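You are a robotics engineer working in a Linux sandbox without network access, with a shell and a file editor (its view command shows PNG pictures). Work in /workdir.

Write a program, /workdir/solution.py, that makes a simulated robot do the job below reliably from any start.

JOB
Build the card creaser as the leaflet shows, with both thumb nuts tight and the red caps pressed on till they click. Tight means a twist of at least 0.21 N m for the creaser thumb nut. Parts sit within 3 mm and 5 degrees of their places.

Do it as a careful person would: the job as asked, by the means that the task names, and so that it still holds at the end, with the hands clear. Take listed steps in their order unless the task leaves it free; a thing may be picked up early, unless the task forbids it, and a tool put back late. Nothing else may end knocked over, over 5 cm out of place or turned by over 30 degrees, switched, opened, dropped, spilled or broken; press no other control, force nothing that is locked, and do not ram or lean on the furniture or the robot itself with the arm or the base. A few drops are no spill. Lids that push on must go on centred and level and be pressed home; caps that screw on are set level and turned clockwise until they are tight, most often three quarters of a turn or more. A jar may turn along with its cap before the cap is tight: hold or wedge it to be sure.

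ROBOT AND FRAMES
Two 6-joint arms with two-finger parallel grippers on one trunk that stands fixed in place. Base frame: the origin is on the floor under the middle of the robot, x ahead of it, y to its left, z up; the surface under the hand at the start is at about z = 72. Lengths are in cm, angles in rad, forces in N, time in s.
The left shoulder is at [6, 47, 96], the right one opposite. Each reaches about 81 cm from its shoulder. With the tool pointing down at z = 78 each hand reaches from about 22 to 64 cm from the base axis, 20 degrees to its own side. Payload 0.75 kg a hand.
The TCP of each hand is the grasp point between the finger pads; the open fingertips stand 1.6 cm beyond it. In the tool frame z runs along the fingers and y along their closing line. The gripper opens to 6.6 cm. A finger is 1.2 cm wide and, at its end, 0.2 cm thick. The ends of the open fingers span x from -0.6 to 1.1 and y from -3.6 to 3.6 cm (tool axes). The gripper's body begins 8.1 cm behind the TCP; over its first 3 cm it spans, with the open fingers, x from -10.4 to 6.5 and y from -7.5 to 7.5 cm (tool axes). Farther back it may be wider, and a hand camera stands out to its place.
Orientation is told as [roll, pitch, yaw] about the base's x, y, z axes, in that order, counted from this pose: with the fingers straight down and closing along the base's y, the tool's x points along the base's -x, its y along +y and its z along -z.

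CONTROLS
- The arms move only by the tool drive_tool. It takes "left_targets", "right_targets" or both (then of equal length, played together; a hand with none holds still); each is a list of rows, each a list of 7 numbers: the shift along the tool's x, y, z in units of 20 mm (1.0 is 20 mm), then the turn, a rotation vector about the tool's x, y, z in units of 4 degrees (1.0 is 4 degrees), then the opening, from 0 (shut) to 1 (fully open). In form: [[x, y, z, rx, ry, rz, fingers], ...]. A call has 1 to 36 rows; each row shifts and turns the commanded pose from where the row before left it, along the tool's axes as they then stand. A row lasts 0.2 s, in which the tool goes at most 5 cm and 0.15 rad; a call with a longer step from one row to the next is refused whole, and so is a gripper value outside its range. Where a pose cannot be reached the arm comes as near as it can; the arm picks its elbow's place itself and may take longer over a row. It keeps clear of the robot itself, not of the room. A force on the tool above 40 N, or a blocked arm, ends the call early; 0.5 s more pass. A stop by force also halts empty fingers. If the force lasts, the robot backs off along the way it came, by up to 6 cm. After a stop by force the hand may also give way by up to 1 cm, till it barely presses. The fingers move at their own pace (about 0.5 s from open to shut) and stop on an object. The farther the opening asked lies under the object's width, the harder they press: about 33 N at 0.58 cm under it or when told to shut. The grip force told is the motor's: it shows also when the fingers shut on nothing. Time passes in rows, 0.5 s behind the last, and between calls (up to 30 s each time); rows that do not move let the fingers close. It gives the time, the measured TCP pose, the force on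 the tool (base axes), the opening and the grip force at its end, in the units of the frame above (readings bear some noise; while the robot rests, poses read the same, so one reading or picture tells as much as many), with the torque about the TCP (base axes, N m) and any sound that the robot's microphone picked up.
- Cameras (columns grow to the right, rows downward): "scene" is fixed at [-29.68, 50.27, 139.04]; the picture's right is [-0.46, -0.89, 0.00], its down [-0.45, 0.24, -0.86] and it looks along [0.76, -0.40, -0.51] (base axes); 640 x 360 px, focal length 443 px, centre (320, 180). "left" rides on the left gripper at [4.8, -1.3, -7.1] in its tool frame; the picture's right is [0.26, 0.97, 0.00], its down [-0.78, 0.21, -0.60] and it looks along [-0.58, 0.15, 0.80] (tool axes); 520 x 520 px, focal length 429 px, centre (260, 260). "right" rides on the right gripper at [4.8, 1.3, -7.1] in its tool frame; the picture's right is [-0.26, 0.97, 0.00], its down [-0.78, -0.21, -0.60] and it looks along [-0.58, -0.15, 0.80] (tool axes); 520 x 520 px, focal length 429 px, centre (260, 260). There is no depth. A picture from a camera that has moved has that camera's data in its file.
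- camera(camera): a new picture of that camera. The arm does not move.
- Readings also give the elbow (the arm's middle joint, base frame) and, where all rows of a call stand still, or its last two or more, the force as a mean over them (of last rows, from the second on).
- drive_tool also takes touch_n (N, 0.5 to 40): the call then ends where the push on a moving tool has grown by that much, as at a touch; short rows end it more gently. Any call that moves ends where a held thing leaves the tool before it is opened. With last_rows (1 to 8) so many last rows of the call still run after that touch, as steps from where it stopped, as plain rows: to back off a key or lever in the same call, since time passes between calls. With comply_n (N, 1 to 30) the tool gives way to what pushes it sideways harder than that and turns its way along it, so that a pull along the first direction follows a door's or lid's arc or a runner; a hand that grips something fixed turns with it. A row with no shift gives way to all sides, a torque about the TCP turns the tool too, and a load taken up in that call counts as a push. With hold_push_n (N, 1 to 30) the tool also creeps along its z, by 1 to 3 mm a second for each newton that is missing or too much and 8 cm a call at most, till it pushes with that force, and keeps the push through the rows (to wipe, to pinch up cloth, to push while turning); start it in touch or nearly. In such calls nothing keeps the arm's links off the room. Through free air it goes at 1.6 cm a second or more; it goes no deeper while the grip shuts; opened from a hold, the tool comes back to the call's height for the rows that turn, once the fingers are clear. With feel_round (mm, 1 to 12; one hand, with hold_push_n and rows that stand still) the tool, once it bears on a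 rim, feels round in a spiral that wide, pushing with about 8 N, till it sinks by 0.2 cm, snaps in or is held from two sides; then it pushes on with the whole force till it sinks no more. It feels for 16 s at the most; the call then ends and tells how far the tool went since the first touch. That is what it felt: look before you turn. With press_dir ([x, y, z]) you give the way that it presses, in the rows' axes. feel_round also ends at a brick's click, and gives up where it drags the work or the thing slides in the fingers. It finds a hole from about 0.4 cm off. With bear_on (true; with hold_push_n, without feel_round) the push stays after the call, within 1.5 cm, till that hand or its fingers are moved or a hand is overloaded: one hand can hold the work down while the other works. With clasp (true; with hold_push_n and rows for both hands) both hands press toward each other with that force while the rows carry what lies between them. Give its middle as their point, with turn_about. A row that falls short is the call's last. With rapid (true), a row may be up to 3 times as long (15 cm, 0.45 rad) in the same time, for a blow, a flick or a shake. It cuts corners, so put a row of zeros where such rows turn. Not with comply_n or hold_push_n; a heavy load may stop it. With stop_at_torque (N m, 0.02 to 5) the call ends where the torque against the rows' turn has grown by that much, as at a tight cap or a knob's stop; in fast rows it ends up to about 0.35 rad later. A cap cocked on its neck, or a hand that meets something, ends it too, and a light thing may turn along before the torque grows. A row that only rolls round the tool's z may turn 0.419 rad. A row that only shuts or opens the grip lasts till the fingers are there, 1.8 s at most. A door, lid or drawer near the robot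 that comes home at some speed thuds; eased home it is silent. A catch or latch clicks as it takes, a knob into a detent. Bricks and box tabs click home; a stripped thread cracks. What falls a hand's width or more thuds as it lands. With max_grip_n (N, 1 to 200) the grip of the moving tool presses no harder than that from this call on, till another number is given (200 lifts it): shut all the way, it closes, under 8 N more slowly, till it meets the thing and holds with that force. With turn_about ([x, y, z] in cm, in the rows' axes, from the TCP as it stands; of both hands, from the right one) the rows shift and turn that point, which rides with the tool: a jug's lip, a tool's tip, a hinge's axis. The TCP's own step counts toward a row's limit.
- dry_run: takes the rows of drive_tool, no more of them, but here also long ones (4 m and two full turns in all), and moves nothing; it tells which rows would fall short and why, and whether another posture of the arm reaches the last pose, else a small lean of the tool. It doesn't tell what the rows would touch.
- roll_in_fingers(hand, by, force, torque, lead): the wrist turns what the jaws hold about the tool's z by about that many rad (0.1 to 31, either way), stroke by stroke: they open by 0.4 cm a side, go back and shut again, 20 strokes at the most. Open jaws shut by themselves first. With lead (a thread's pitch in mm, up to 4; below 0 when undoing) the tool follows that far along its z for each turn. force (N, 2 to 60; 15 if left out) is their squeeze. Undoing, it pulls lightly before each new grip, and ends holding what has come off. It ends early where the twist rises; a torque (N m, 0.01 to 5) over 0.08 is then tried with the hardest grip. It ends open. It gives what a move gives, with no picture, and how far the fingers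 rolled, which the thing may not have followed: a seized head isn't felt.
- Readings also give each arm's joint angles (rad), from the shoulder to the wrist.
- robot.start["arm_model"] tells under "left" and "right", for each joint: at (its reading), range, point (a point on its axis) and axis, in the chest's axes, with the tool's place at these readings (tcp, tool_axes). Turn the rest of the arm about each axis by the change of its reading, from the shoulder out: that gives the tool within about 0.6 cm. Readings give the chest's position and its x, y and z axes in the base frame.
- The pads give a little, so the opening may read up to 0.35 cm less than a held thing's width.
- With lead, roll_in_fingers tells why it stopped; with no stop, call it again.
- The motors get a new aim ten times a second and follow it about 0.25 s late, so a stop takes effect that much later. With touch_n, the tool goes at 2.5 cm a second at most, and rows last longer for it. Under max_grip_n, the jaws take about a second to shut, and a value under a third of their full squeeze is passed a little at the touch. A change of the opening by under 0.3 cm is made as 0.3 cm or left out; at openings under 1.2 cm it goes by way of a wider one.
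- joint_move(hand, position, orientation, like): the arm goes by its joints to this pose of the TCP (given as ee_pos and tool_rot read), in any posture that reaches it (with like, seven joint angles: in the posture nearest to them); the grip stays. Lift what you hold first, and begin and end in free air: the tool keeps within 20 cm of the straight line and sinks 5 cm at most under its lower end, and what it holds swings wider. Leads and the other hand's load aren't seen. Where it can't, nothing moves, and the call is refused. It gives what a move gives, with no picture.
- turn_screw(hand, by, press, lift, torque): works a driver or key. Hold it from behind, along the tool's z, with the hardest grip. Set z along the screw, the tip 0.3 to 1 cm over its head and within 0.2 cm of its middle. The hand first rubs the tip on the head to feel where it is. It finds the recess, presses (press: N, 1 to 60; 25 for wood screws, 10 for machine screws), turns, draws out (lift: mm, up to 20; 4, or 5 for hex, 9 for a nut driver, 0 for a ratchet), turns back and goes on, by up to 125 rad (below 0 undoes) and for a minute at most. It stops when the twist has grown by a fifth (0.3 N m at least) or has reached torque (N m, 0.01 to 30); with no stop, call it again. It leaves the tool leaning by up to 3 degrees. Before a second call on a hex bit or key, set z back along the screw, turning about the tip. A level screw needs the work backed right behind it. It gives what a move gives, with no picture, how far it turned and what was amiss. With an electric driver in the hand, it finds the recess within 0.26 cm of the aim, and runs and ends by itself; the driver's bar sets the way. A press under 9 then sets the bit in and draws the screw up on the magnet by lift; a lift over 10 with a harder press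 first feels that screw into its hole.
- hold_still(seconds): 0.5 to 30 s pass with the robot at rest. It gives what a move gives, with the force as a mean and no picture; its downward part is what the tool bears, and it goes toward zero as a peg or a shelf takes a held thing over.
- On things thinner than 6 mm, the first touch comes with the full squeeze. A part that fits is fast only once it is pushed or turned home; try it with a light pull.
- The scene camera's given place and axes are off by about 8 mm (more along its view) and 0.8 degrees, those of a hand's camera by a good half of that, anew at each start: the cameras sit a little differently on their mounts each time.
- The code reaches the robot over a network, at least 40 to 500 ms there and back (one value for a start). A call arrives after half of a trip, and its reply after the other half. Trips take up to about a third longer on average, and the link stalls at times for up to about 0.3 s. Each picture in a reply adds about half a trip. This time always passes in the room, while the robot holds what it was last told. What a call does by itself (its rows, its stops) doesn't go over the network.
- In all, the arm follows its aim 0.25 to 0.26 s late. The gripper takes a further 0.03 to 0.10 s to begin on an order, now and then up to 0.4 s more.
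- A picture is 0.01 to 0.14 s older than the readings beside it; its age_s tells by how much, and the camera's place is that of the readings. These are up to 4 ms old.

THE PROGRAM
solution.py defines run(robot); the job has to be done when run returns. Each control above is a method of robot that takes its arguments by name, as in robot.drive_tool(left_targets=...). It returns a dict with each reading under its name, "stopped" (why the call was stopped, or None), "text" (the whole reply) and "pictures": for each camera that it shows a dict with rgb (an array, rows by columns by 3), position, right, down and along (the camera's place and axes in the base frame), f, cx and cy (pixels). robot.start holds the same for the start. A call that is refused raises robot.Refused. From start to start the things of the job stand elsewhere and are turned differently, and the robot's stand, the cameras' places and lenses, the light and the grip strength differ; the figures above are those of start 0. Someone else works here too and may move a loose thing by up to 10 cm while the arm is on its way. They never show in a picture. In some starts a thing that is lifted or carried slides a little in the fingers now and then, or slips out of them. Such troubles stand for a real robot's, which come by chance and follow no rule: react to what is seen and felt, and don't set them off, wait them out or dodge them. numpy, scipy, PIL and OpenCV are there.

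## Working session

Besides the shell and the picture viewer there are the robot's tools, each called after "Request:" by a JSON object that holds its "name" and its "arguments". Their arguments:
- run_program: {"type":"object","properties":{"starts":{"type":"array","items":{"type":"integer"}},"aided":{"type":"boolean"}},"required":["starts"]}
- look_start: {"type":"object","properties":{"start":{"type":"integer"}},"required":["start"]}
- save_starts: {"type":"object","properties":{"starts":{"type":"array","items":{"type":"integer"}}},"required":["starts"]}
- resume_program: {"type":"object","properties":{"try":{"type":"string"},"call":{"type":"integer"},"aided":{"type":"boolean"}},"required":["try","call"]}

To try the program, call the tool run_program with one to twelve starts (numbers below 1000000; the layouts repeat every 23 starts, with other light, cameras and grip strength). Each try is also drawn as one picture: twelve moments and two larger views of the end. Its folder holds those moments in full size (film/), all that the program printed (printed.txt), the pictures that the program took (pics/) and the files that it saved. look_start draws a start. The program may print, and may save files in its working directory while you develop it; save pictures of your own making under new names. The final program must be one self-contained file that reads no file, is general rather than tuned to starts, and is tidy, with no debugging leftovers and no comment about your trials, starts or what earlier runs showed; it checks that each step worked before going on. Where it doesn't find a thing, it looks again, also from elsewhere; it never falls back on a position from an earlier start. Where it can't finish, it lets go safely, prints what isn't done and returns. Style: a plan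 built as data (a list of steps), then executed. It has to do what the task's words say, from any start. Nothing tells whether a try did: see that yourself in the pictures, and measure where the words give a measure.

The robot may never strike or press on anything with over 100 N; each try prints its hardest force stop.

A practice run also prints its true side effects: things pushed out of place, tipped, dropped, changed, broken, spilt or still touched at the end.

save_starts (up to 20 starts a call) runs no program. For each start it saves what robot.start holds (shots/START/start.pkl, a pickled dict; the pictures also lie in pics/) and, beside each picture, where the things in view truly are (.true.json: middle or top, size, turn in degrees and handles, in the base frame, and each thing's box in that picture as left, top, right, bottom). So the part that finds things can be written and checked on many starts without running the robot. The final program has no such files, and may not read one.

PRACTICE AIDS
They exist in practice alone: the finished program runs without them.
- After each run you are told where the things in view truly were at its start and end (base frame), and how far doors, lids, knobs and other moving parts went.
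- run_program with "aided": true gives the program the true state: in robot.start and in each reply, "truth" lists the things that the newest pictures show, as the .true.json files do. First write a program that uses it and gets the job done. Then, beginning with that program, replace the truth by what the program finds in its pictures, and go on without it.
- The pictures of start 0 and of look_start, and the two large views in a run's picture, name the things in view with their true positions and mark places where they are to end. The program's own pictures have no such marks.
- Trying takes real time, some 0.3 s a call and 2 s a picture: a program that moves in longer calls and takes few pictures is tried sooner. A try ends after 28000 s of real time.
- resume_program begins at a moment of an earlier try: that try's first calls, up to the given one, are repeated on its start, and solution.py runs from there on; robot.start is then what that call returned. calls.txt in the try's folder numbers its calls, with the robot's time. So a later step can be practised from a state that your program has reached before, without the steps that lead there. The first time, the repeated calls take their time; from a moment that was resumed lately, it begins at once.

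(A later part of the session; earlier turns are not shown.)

```bash
cd /workdir && ls && wc -l src/*.py
```

```text
build.py
dev
dv.py
ed.py
exp_lib.py
fit0.py
found.pkl
kin.py
lib.py
mont.py
pics
plan1.txt
plot.py
runs
shots
shp.py
solution.py
src
start0
sv.py
t1.py
t10.py
t11.py
t12.py
t13.py
t14.py
t15.py
t16.py
t17.py
t18.py
t19.py
t2.py
t20.py
t21.py
t22.py
t23.py
t24.py
t25.py
t26.py
t27.py
t28.py
t29.py
t3.py
t30.py
t31.py
t32.py
t33.py
t34.py
t35.py
t36.py
t37.py
t38.py
t39.py
t4.py
t40.py
t41.py
t42.py
t43.py
t44.py
t45.py
t46.py
t47.py
t48.py
t49.py
t5.py
t50.py
t51.py
t52.py
t53.py
t54.py
t55.py
t56.py
t57.py
t58.py
t59.py
t6.py
t7.py
t7b.py
t8.py
tr.sh
truth.pkl
tv.py
v
   109 src/a_geom.py
   121 src/b_shapes.py
    84 src/c_parts.py
    65 src/d_links.py
    91 src/d_room.py
   153 src/e_arm.py
   162 src/f_view.py
   100 src/g_calibrate.py
   181 src/h_find.py
   210 src/i_plan.py
   126 src/m_bench.py
   260 src/n_handle.py
   423 src/p_build.py
  2085 total
```

```bash
cd /workdir && cat src/i_plan.py
```

```text
# ---------------------------------------------------------------- planning grips

FINGER_TIP = np.array([0.337, 0, 1.6])
TILTS = np.radians(np.arange(-140, 141, 10))
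DEPTHS = np.array([1.0, 0.7, 0.5, 0.35, 0.2, 0.1])
HOVER, OVER_SEAT, SHOVE_RUN_UP, STROKE_STEP = 4.5, 3.0, 1.6, np.radians(2.5)
FLIP = pose(rotation=about(0, np.pi))


@dataclass
class Seat:
    """A place that a part is brought to from above.

    entry: how much higher than at the end it is when it meets its hole, axle or post
    fall: from how high it may be let go
    tip: how far it leans then
    work_left: the cost of the further moves that it needs from there
    """
    pose: np.ndarray
    entry: float = 0.0
    fall: float = 0.0
    tip: float = 0.0
    work_left: float = 0.0


def open_gap(kind, play=1.8):
    return round(min(kind.width + play, OPEN_GAP), 1)


def backed(tools, by):
    """Tool poses drawn back along their fingers."""
    return shifted(tools, -np.asarray(by)[..., None] * tools[..., :3, 2])


@functools.cache
def grips(kind):
    """Tool poses in a part's frame, with the fingertips just at a hold, and what speaks against each."""
    poses = np.array([pose((x, 0, z), facing(0, tilt)) @ pose(-FINGER_TIP) for x, z in kind.holds for tilt in TILTS])
    costs = np.add.outer([0] + [max(0.3, 0.15 * abs(x)) for x, _ in kind.holds[1:]], 0.3 * (TILTS < -0.1)).ravel()
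    balls = gripper_balls(open_gap(kind))
    body = balls[balls[:, 2] < -7]
    room = np.array([(kind.shape.distance(apply(backed(grip, -1), body[:, :3])) - body[:, 3]).min() for grip in poses])
    return poses[room > 0.3], costs[room > 0.3]


def posture_cost(links, *stations):
    """How awkward it is for an arm to pass through these poses; the first is the one that it works at."""
    lean, roll = np.arccos(np.clip(-stations[0][..., 2, 2], -1, 1)), np.abs(stations[0][..., 2, 1])
    strain = np.max([links.strain(links.joints(tools)) for tools in stations], 0)
    return np.where((lean < 1.15) & (roll < 0.65), strain + lean ** 2 + 3 * roll ** 2, np.inf)


def room_cost(room):
    return np.where(room > 0.12, 3 * np.maximum(0.8 - room, 0) ** 2, np.inf)


@dataclass
class Pick:
    """A way to take a part: the tool's pose, the side and the opening to come with, and which of the kind's grips results.

    frame is the part's pose, spun or flipped to suit that grip.
    """
    cost: float
    tool: np.ndarray
    frame: np.ndarray
    back: np.ndarray
    gap: float
    grip: int


def squared_up(in_hand):
    """A part's pose in the tool frame once the closing fingers have turned its sides flat against their pads."""
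    return pose(FINGER_TIP, turn_onto(in_hand[:3, 1], Y)) @ pose(-FINGER_TIP) @ in_hand


def picks_at(links, kind, place, things, play, skew):
    """The best pick for each grip, with so much play between the open fingers and the hand turned by skew."""
    poses, costs = grips(kind)
    holds = (poses @ pose(FINGER_TIP))[:, :3, 3]
    poses = pose(holds, turn(skew)) @ pose(-holds) @ poses
    frames = np.concatenate([spun(place @ side, kind.spins) for side in (pose(), FLIP)[:1 + kind.reversible]])
    tools = frames @ poses[:, None]
    cost = posture_cost(links, backed(tools, -0.5), shifted(tools, 4 * Z)) + costs[:, None]
    gap = open_gap(kind, play + 3 * norm(skew))
    balls, left = gripper_balls(gap), np.isfinite(cost)
    for depth in DEPTHS[DEPTHS <= kind.depth]:
        pads = [(backed(poses, -depth) @ pose(FINGER_TIP + (0, side * (kind.width / 2 - 0.25), -0.1)))[:, :3, 3] for side in (1, -1)]
        fits = left & (np.max([kind.shape.distance(pad) for pad in pads], 0) < -0.04)[:, None]
        fits[fits] = clearance(backed(tools[fits], -depth), balls[balls[:, 2] > 0], things, 1) > 0.12
        tools[fits], left = backed(tools[fits], -depth), left & ~fits
        cost[fits] += 3 * max(0.5 - depth, 0) ** 2
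    cost[left] = np.inf
    left = np.isfinite(cost)
    cost[left] += room_cost(clearance(tools[left], balls[balls[:, 2] <= 0], things, 1))
    ways = np.array([-tools[..., :3, 2], np.broadcast_to(Z, cost.shape + (3,))])
    cost = np.array([cost, cost + 0.6]) + 0.5 * (1.8 - play) + 4 * norm(skew)
    for by in (HOVER / 2, HOVER):
        left = np.isfinite(cost)
        cost[left] += room_cost(clearance(shifted(np.array([tools, tools])[left], by * ways[left]), balls, things, 1))
    best = [(way, grip, k) for grip in range(len(poses)) for way, k in [divmod(cost[:, grip].argmin(), len(frames))]]
    return [Pick(cost[way, grip, k], tools[grip, k], frames[k], ways[way, grip, k], gap, grip) for way, grip, k in best
            if np.isfinite(cost[way, grip, k])]


def pick_options(links, kind, place, things, thorough=True):
    """The ways to take a part from a place; narrow openings and skewed grips come in only where no easy way is."""
    skews = [way * by * X for way in (1, -1) for by in (0.2, 0.4)]
    if kind is BRIDGE:
        skews = [(roll, 0, way * by) for way in (1, -1) for by in (0.2, 0.4, 0.6) for roll in (0, 0.12, -0.12)]
    picks = []
    for tier in [[(1.8, 0 * X)], [(0.9, 0 * X)], [(0.9, skew) for skew in skews]][:3 if thorough else 1]:
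        if min([pick.cost for pick in picks], default=np.inf) > 1.8:
            picks += [pick for play, skew in tier for pick in picks_at(links, kind, place, things, play, np.array(skew))]
    return picks


def seat_options(links, kind, seat, poses, things):
    """For each grip, the cost of the best way to bring a part to a seat, that tool pose, and how far over it to let go."""
    tipped = about(1, seat.tip)
    tipped = pose((np.abs(tipped[2]) @ kind.shape.half - kind.height / 2) * Z, tipped)
    tools = spun(seat.pose, kind.spins) @ tipped @ poses[:, None]
    cost = posture_cost(links, tools, shifted(tools, (seat.entry + OVER_SEAT) * Z))
    lean, off_centre = np.arccos(np.clip(-tools[..., 2, 2], -1, 1)), np.abs((poses @ pose(FINGER_TIP))[:, :1, 3])
    cost += bool(seat.entry) * (6 * np.maximum(lean - 0.55, 0) + 3 * np.maximum(off_centre - 4.5, 0))
    balls, drop = gripper_balls(open_gap(kind, 0.8)), np.zeros(cost.shape)
    heights = np.r_[np.linspace(seat.entry + 2, 1, int(seat.entry) + 2), 0.5, 0]
    going = np.isfinite(cost)
    for height, above in zip(heights, np.r_[np.inf, heights]):
        room = np.full(cost.shape, np.inf)
        room[going] = clearance(shifted(tools[going], height * Z), balls, things, 1)
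        stopped = room < 0.12
        drop[stopped], going = above, going & ~stopped
        cost[going] += room_cost(room[going]) / len(heights) * 3
    cost = np.where(drop <= seat.fall, cost + 0.5 * drop + abs(seat.tip), np.inf)
    best = np.arange(len(poses)), cost.argmin(1)
    return cost[best], tools[best], drop[best]


def widest_stroke(links, hub, gap, things):
    """The cost and the tool poses of the best clockwise sweep of the fingertips round an upright axis through the hub.

    A leaning hand moves all of the arm as it goes round, so its sweeps are kept to a quarter turn.
    """
    strokes, headings = [(np.inf, None)], np.arange(2 * np.pi, -2 * np.pi, -STROKE_STEP)
    for lean in np.radians([0, 12, 20, 28, 36, 44]):
        tools = pose(hub + 0.5 * np.sin(lean) * Z, facing(headings, lean)) @ pose((-0.15, 0, -FINGER_TIP[2]))
        joints = links.joints(tools)
        strain = links.strain(joints)
        good = np.isfinite(strain) & np.isfinite(links.strain(links.joints(backed(tools, 3)))) & (np.abs(joints[:, 5]) < 2.6)
        good[good] = clearance(tools[good], gripper_balls(gap), things, 1) > 0.1
        for run in np.split(np.arange(len(good)), np.flatnonzero(~good)):
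            if len(run) > 17 and run[0] > 0 and run[-1] < len(good) - 1:
                count = min(len(run) - 1, 37 if lean else 127)
                first = run[1] + np.convolve(strain[run[1:]], np.ones(count), "valid").argmin()
                strokes.append((3 * lean + 40 / count, tools[first:first + count]))
    return min(strokes, key=lambda stroke: stroke[0])


def shoves(part, floor):
    """Level pushes on a part: a point beside it at the fingertips' height, the way, and the pose it's likely to end in."""
    corners = apply(part.pose, part.shape.corners) - part.centre
    spread = np.mean((corners[:, :2] ** 2).sum(1)) / 3
    for heading in heading_of(part.pose) + np.radians(np.arange(0, 360, 90 if part.shape.blocks else 45)):
        way, across = turn(heading * Z).T[:2]
        depth, width = (-corners @ way).max(), (corners @ across).max()
        for offset, length in itertools.product(np.array([0, 0.35, -0.35, 0.7, -0.7] if width > 3 else [0]) * width, (3.5, 7)):
            moved = length / (1 + offset ** 2 / spread)
            start = part.centre + offset * across - (depth + SHOVE_RUN_UP) * way
            start[2] = floor(start + np.outer(np.arange(length + SHOVE_RUN_UP), way)).max() + 0.25
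            yield start, (length + SHOVE_RUN_UP - 0.4) * way, nudged(part.pose, np.r_[moved * way, 0, 0, -moved * offset / spread])


def best_shove_pose(links, start, way, part, things):
    """The cost and the tool's pose for a push from a point with the side of the shut fingers."""
    reach = start - links.shoulder
    headings, leans = (a.ravel() for a in np.meshgrid(np.arctan2(reach[1], reach[0]) + np.radians(np.arange(-60, 61, 15)),
                                                      np.radians(np.arange(0, 51, 10))))
    tools = pose(start + 0.5 * np.sin(leans)[:, None] * Z, facing(headings, leans)) @ pose(-FINGER_TIP)
    cost = posture_cost(links, tools, shifted(tools, way), shifted(tools, HOVER * Z), shifted(tools, way + HOVER * Z))
    cost[tools[:, :3, 2] @ unit(way) < -0.72] = np.inf
    for shift, obstacles in ((0, things + [part]), (way / 2, things), (way, things)):
        left = np.isfinite(cost)
        cost[left] += room_cost(clearance(shifted(tools[left], shift), gripper_balls(0), obstacles, 1)) / 3
    return cost.min(), tools[cost.argmin()]


def resting_places(kind, board, arms, things):
    """Roomy places on the board that suit one arm or both, for each way in which a part can be put down."""
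    yaws = about(2, np.radians(np.arange(0, 360, 45)))
    upright, lying = np.eye(3)[None], yaws @ about(1, np.pi / 2)
    rotations = {WHEEL: upright, RING: upright, SLEEVE: [*upright, *lying[:4]], BRIDGE: yaws[:4], AXLE: lying,
                 GUIDE: [*yaws[:4], *lying[:4]]}.get(kind, [*upright, FLIP[:3, :3], *lying])
    (low, high), = BOARD.blocks
    grid = apply(board.pose, np.array(list(itertools.product(np.arange(low[0], high[0]), np.arange(low[1], high[1]), high[2:]))))
    reaches = np.array([np.linalg.norm((grid - arm.links.shoulder)[:, :2], axis=1) for arm in arms])
    strains = np.maximum(np.abs(np.vstack([reaches, reaches.max(0)]) - 44) - 6, 0) / 6
    seats = []
    for rotation in rotations:
        points = part_balls(kind, pose(rotation=rotation))[:, :3]
        lift, points = -points[:, 2].min() * Z, grid[:, None] + points[::len(points) // 40 + 1] * (1, 1, 0) + 0.7 * Z
        room = np.min([thing.shape.distance(apply(inverse(thing.pose), points)) for thing in things if thing is not board], 0).min(1)
        room = np.where(BOARD.distance(apply(inverse(board.pose), points)).max(1) < 0.71, room, 0)
        inset = np.minimum(*np.abs(apply(inverse(board.pose), grid)[:, :2] - np.array([low, high])[:, None, :2])).min(1)
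        cost = np.where(room > 1.2, 0.1 * np.maximum(6.5 - room, 0) ** 2 + 0.1 * np.maximum(6 - inset, 0) ** 2, np.inf) + strains ** 2
        tips = {0, kind.rights_itself, -kind.rights_itself} if rotation[2, 2] > 0.9 else {0}
        seats += [Seat(pose(grid[k] + lift, rotation), fall=0.5 * (kind is not GUIDE), tip=tip)
                  for k in set(cost.argmin(1)) if np.isfinite(cost[0, k]) for tip in tips]
    return seats
```

```bash
cd /workdir && cat src/n_handle.py
```

```text
# ---------------------------------------------------------------- taking parts and putting them down

FINE = (6, 4, 3, 2, 1.5, 1, 1)
EASY, AWKWARD, DETOUR, FAIR = 3.3, 3.0, 2.0, 0.58


@dataclass
class Move:
    """Which arm takes which part in what way, and the seats that it may then bring it to."""
    cost: float
    arm: Arm = None
    part: Part = None
    pick: Pick = None
    seats: list = None


class Handler(Bench):
    def __init__(self, robot):
        super().__init__(robot)
        self.tried = []

    def plan_move(self, part, seats, later=()):
        """The first move of the easiest way to get a part to the first seat, with rests at the others as needed.

        later are things that will have grown by the time of the next move; with them the first move ends at a rest.
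        """
        kind, others, first = part.kind, self.things(part) + list(later), int(bool(later))
        usual = backed(grips(kind)[0], -min(kind.depth, 0.6))
        puts = {arm: np.array([seat_options(arm.links, kind, seat, usual, others)[0] for seat in seats]) for arm in self.arms.values()}
        takes = {arm: np.full(costs.shape, np.inf) for arm, costs in puts.items()}
        for arm, k in itertools.product(puts, range(1, len(seats))):
            for pick in pick_options(arm.links, kind, seats[k].pose, others, thorough=False):
                takes[arm][k, pick.grip] = pick.cost
        work = np.r_[0, np.full(len(seats) - 1, np.inf)]
        for _ in range(4):
            onward = {arm: (costs + work[:, None]).min(0) for arm, costs in puts.items()}
            work[1:] = DETOUR + np.min([takes[arm] + onward[arm] for arm in puts], (0, 2))[1:]
        onward = {arm: (costs + work[:, None])[first:].min(0, initial=np.inf) for arm, costs in puts.items()}
        seats = [replace(seat, work_left=left) for seat, left in zip(seats[first:], work[first:]) if np.isfinite(left)]
        moves = [Move(pick.cost + onward[arm][pick.grip] + self.misgiving(pick.tool), arm, part, pick, seats)
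                 for arm in puts for pick in pick_options(arm.links, kind, part.pose, self.things(part))]
        return min(moves, key=lambda move: move.cost, default=Move(np.inf))

    def misgiving(self, tool):
        """What speaks against a grip because ones like it have led to setbacks."""
        return 0.7 * sum(norm(difference(tool, tried) * (1, 1, 1, 5, 5, 5)) < 2.5 for tried in self.tried) ** 2

    def rests_for(self, part, later=()):
        return resting_places(part.kind, self.board, self.arms.values(), self.things(part) + list(later))

    def pick_cost(self, kind, place, things, thorough=True):
        return min([pick.cost for arm in self.arms.values() for pick in pick_options(arm.links, kind, place, things, thorough)],
                   default=np.inf)

    def plan_shove(self, part):
        """The best push that leaves a part easier to take: the cost, the arm, the tool's pose, its way and the part's likely pose."""
        others, options = self.things(part), [(np.inf,)]
        balls = part_balls(part.kind, pose())
        for start, way, place in shoves(part, functools.partial(floor_under, self.ground)):
            sweep = shifted(between(part.pose, place, 4)[1:], 0.8 * Z)
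            if clearance(sweep, balls, self.things(self.board, *self.parts), 1).min() > 0.4:
                pushes = [(*best_shove_pose(arm.links, start, way, part, others), arm) for arm in self.arms.values()]
                cost, tool, arm = min(pushes, key=lambda push: push[0])
                if np.isfinite(cost):
                    crowded = clearance(sweep, balls, self.things(part, self.board), 1).min() < 0.4
                    cost = 0.4 * cost + min(self.pick_cost(part.kind, place, others), 9) + 3 * crowded + self.misgiving(tool)
                    options.append((cost, arm, tool, way, place))
        return min(options, key=lambda option: option[0])

    def shove(self, part, than):
        """Pushes a part to where it is easier to take, if that costs less than so much; tells whether it did."""
        cost, *push = self.plan_shove(part)
        trace("shove", part.kind.name, cost, than)  #DEV
        if cost >= than:
            return False
        arm, tool, way, place = push
        seen = part.centre
        self.tried.append(tool)
        arm.opening = OPEN_GAP
        self.make_sure(arm, part, 0)
        if norm(part.centre - seen) < 1:
            tool, arm.opening = shifted(tool, part.centre - seen), 0
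            self.travel(arm, arm.links.joints(shifted(tool, HOVER * Z)), 2.0)
            arm.glide(shifted(tool, 0.6 * Z))
            arm.settle(tool, 0.3, 0.08)
            part.pose, part.score = place, 0
            arm.glide(shifted(tool, way), 0.35)
            trace("shoved", difference(arm.tool, shifted(tool, way)), arm.force)  #DEV
            arm.glide(shifted(tool, way - 0.6 * unit(way) + HOVER * Z))
        return True

    def choose(self, parts, seat):
        move = min((self.plan_move(part, [seat]) for part in parts), key=lambda move: move.cost, default=Move(np.inf))
        for part in parts:
            if move.cost > EASY:
                move = min(move, self.plan_move(part, [seat, *self.rests_for(part)]), key=lambda move: move.cost)
        return move

    def examine(self, part, views, slack):
        """Brings a part's pose up to date from close views; a part that isn't there gets the score 0."""
        found = fit_part(part.kind, [part.pose], views, self.things(part), slack)
        trace("examine", part.kind.name, found.score, difference(found.pose, part.pose), shape=part.shape, pose=found.pose, start=part.pose)  #DEV
        if found.score < LIKELY:
            part.score = 0
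            raise Setback(f"the {part.kind.name} isn't where it was")
        part.pose, part.score = found.pose, found.score

    def make_sure(self, arm, part, swing):
        """Looks at a part from close by. In doubt it looks from a second side, and tries all ways in which it may lie."""
        views = [self.look_at(arm, part.centre, swing, 0, 21)]
        self.examine(part, views, 0.01)
        if part.score < FAIR or part.kind in (CAP, NUT):
            views.append(self.look_at(arm, part.centre, swing - np.copysign(70, swing), 10, 21))
            starts = [part.pose] + [start for _, rotations in rests(part.kind) for rotation in rotations[::3]
                                    for start in ways_to_lie(part.kind, pose(part.centre, rotation), self.ground)]
            found = fit_part(part.kind, starts, views, self.things(part))
            trace("rethink", found.score, difference(found.pose, part.pose), shape=part.shape, pose=found.pose)  #DEV
            if angle(found.axis, part.axis) > 0.15 or norm(found.centre - part.centre) > 0.3:
                part.pose = found.pose
        return views

    def take(self, move):
        """Comes down on a part, looking as it goes; grips it and lifts it."""
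        arm, part, pick = move.arm, move.part, move.pick
        part.pose, arm.opening = pick.frame, pick.gap
        self.tried.append(pick.tool)
        reach, (x, y) = part.centre - arm.links.shoulder, pick.tool[:2, 1]
        hold = apply(inverse(pick.frame) @ pick.tool, FINGER_TIP)

        def aim():
            moved = apply(part.pose, hold) - apply(pick.frame, hold)
            if norm(moved) > 1 or angle(part.axis, pick.frame[:3, 2]) > 0.2 or part.kind.shape.blocks and angle(part.pose[:3, 0], pick.frame[:3, 0]) > 0.1:
                raise Setback(f"the {part.kind.name} lies otherwise than it seemed to")
            return shifted(pick.tool, moved)

        views = self.make_sure(arm, part, -np.degrees(np.arctan2(reach[0] * x + reach[1] * y, reach[0] * y - reach[1] * x)))
        self.travel(arm, arm.links.joints(shifted(aim(), HOVER * pick.back)), 2.0)
        self.examine(part, [*views, arm.look()], [3] * len(views) + [0.01])
        arm.glide(shifted(aim(), 0.7 * pick.back))
        arm.settle(aim(), 0.12, 0.1)
        trace("at pick", difference(arm.tool, aim()), arm.force)  #DEV
        arm.held, arm.in_hand = part, squared_up(inverse(arm.tool) @ part.pose)
        arm.set_fingers(0)
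        trace("gripped", arm.gap, arm.reply[arm.hand + "_finger_force"], difference(arm.tool, pick.tool))  #DEV
        if abs(arm.gap - part.kind.width + 0.1) > 0.4:
            self.let_go(arm, HOVER, pick.gap)
            raise Setback(f"the {part.kind.name} wasn't gripped squarely")
        height = part.centre[2]
        for _ in range(2):
            if part.centre[2] < height + 3.3:
                arm.glide(shifted(arm.tool, (height + 4.2 - part.centre[2]) * Z), 0.6)
                self.measure_held(arm, arm.look())

    def measure_held(self, arm, view):
        """Finds how the part sits in the fingers, where it may have slid down or swung round."""
        shape, expected = arm.held.shape, view.tool @ arm.in_hand
        fits = []
        for slide, swing in itertools.product(np.arange(0, 0.7 + shape.half[2] * 0.6, 0.5), (0, 0.3, -0.3)):
            swung = view.tool @ pose(FINGER_TIP, about(1, swing)) @ pose(-FINGER_TIP) @ arm.in_hand
            fit = fit_edges(shape, shifted(swung, -slide * Z), [view], (14, 10, 8) + FINE, (0.3, 0.1, 0.3, 0.04, 0.15, 0.04),
                            self.things(arm.held), axes=view.tool[:3, :3])
            fits.append((fit.support * fit.count / (fit.count + 20) - 0.03 * bool(slide or swing), fit))
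        fit = max(fits, key=lambda fit: fit[0])[1]
        trace("held", arm.gap, fit.support, fit.count, difference(inverse(view.tool) @ fit.pose, arm.in_hand), shape=arm.held.shape, pose=fit.pose, start=expected)  #DEV
        arm.in_hand, arm.held.pose = inverse(view.tool) @ fit.pose, fit.pose
        if abs(arm.gap - arm.held.kind.width + 0.1) > 0.4 or fit.support < 0.3:
            raise Setback(f"the {arm.held.kind.name} isn't held as it should be")

    def carry(self, arm, seats):
        """Brings the held part over the seat that suits its grip best; gives that seat, the tool's pose there and the drop."""
        for _ in range(3):
            in_hand, options = arm.in_hand, []
            for seat in seats:
                cost, tools, drop = seat_options(arm.links, arm.held.kind, seat, inverse(in_hand)[None], self.things(arm.held))
                options.append((cost[0] + seat.work_left, seat, tools[0], drop[0]))
            cost, seat, tool, drop = min(options, key=lambda option: option[0])
            trace("seat", cost, seat.entry, seat.tip, drop, np.degrees(angle(tool[:3, 2], -Z)))  #DEV
            if not np.isfinite(cost):
                break
            self.travel(arm, arm.links.joints(shifted(tool, (seat.entry + OVER_SEAT) * Z)), 2.5)
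            view = arm.look()
            self.measure_held(arm, view)
            if norm(difference(arm.in_hand, in_hand) * (1, 1, 1, 4, 4, 4)) < 0.5:
                return seat, tool @ in_hand @ inverse(arm.in_hand), drop, view
        raise Setback(f"the {arm.held.kind.name} can't be put anywhere as it is held")

    def put_down(self, arm, seat, tool, drop):
        part = arm.held
        arm.glide(shifted(tool, (drop + 0.7) * Z))
        arm.settle(shifted(tool, (drop + 0.03) * Z), 0.3, 0.08, tries=3)
        trace("put", difference(arm.tool, tool), arm.force)  #DEV
        self.let_go(arm, HOVER, open_gap(part.kind, 0.8))
        part.pose = pose((*part.centre[:2], seat.pose[2, 3]), turn_onto(part.axis, seat.pose[:3, 2]) @ part.pose[:3, :3])

    def get_rid_of(self, arm):
        """Lays the held part on a free spot of the board: squarely if that can be done, else just as it is held."""
        part, seats = arm.held, self.rests_for(arm.held)
        try:
            return self.put_down(arm, *self.carry(arm, seats)[:3])
        except Setback:
            if arm.held is None:
                return
        headings, leans = (a.ravel() for a in np.meshgrid(np.radians(np.arange(0, 360, 30)), np.radians([0, 20, 40])))
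        rotations = facing(headings, leans)
        depths = (arm.balls[:, 3] - (arm.balls[:, :3] @ np.swapaxes(rotations, 1, 2))[..., 2]).max(1)
        tools = np.concatenate([pose(np.c_[seat.pose[:2, 3] - (rotations @ arm.in_hand[:3, 3])[:, :2], BOARD_Z + 0.3 + depths], rotations)
                                for seat in seats])
        cost = posture_cost(arm.links, tools, shifted(tools, HOVER * Z)) + room_cost(clearance(tools, arm.balls, self.things(part), 1))
        self.travel(arm, arm.links.joints(shifted(tools[cost.argmin()], HOVER * Z)), 2.0)
        arm.glide(tools[cost.argmin()])
        part.score = 0
        self.let_go(arm, HOVER, open_gap(part.kind))

    def let_go(self, arm, rise, gap):
        arm.held = None
        arm.set_fingers(gap)
        arm.touching = False
        arm.glide(shifted(arm.tool, rise * Z), 1.2)

    def search(self, kind, around):
        """Looks for missing parts of a kind: first round a point, then all over the board from two sides."""
        low, high = self.board.pose[:2, 3] + WORK_AREA
        everywhere = apply(self.board.pose, np.array(list(itertools.product((-7, 12), (-34, -12, 12, 34), [-1.6]))))
        rounds = [([(*around[:2], BOARD_Z)], (-45, 0, 45), np.maximum(low, around[:2] - 14), np.minimum(high, around[:2] + 14))]
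        rounds += [(everywhere, (0,), low, high), (everywhere, (-50, 50), low, high)]
        for targets, swings, low, high in rounds:
            views = []
            for target, swing in itertools.product(targets, swings):
                arm = self.nearest_arm(target)
                arm.opening = OPEN_GAP
                views.append(self.look_at(arm, target, swing, -15, 34))
            found = find_parts(kind, views, low, high, self.ground, self.things(), 1)
            trace("search", kind.name, [(round(p.score, 2), p.centre) for p in found])  #DEV
            self.parts += found
            if found:
                return

    def recover(self):
        """After a setback: puts down what is still held, and finds what isn't where it was."""
        for arm in self.arms.values():
            arm.touching = False
            if arm.held is not None:
                self.get_rid_of(arm)
        for part in [part for part in self.parts if part.score == 0]:
            self.parts.remove(part)
            self.search(part.kind, part.centre)

    def withdraw(self):
        """Lays down whatever is still held, and takes both hands clear of the work."""
        for arm in self.arms.values():
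            arm.touching = False
            try:
                if arm.held is not None:
                    self.get_rid_of(arm)
                arm.opening = OPEN_GAP
                self.park(arm)
            except Setback as setback:
                print(f"The {arm.hand} hand isn't back in its place because {setback}.")
```

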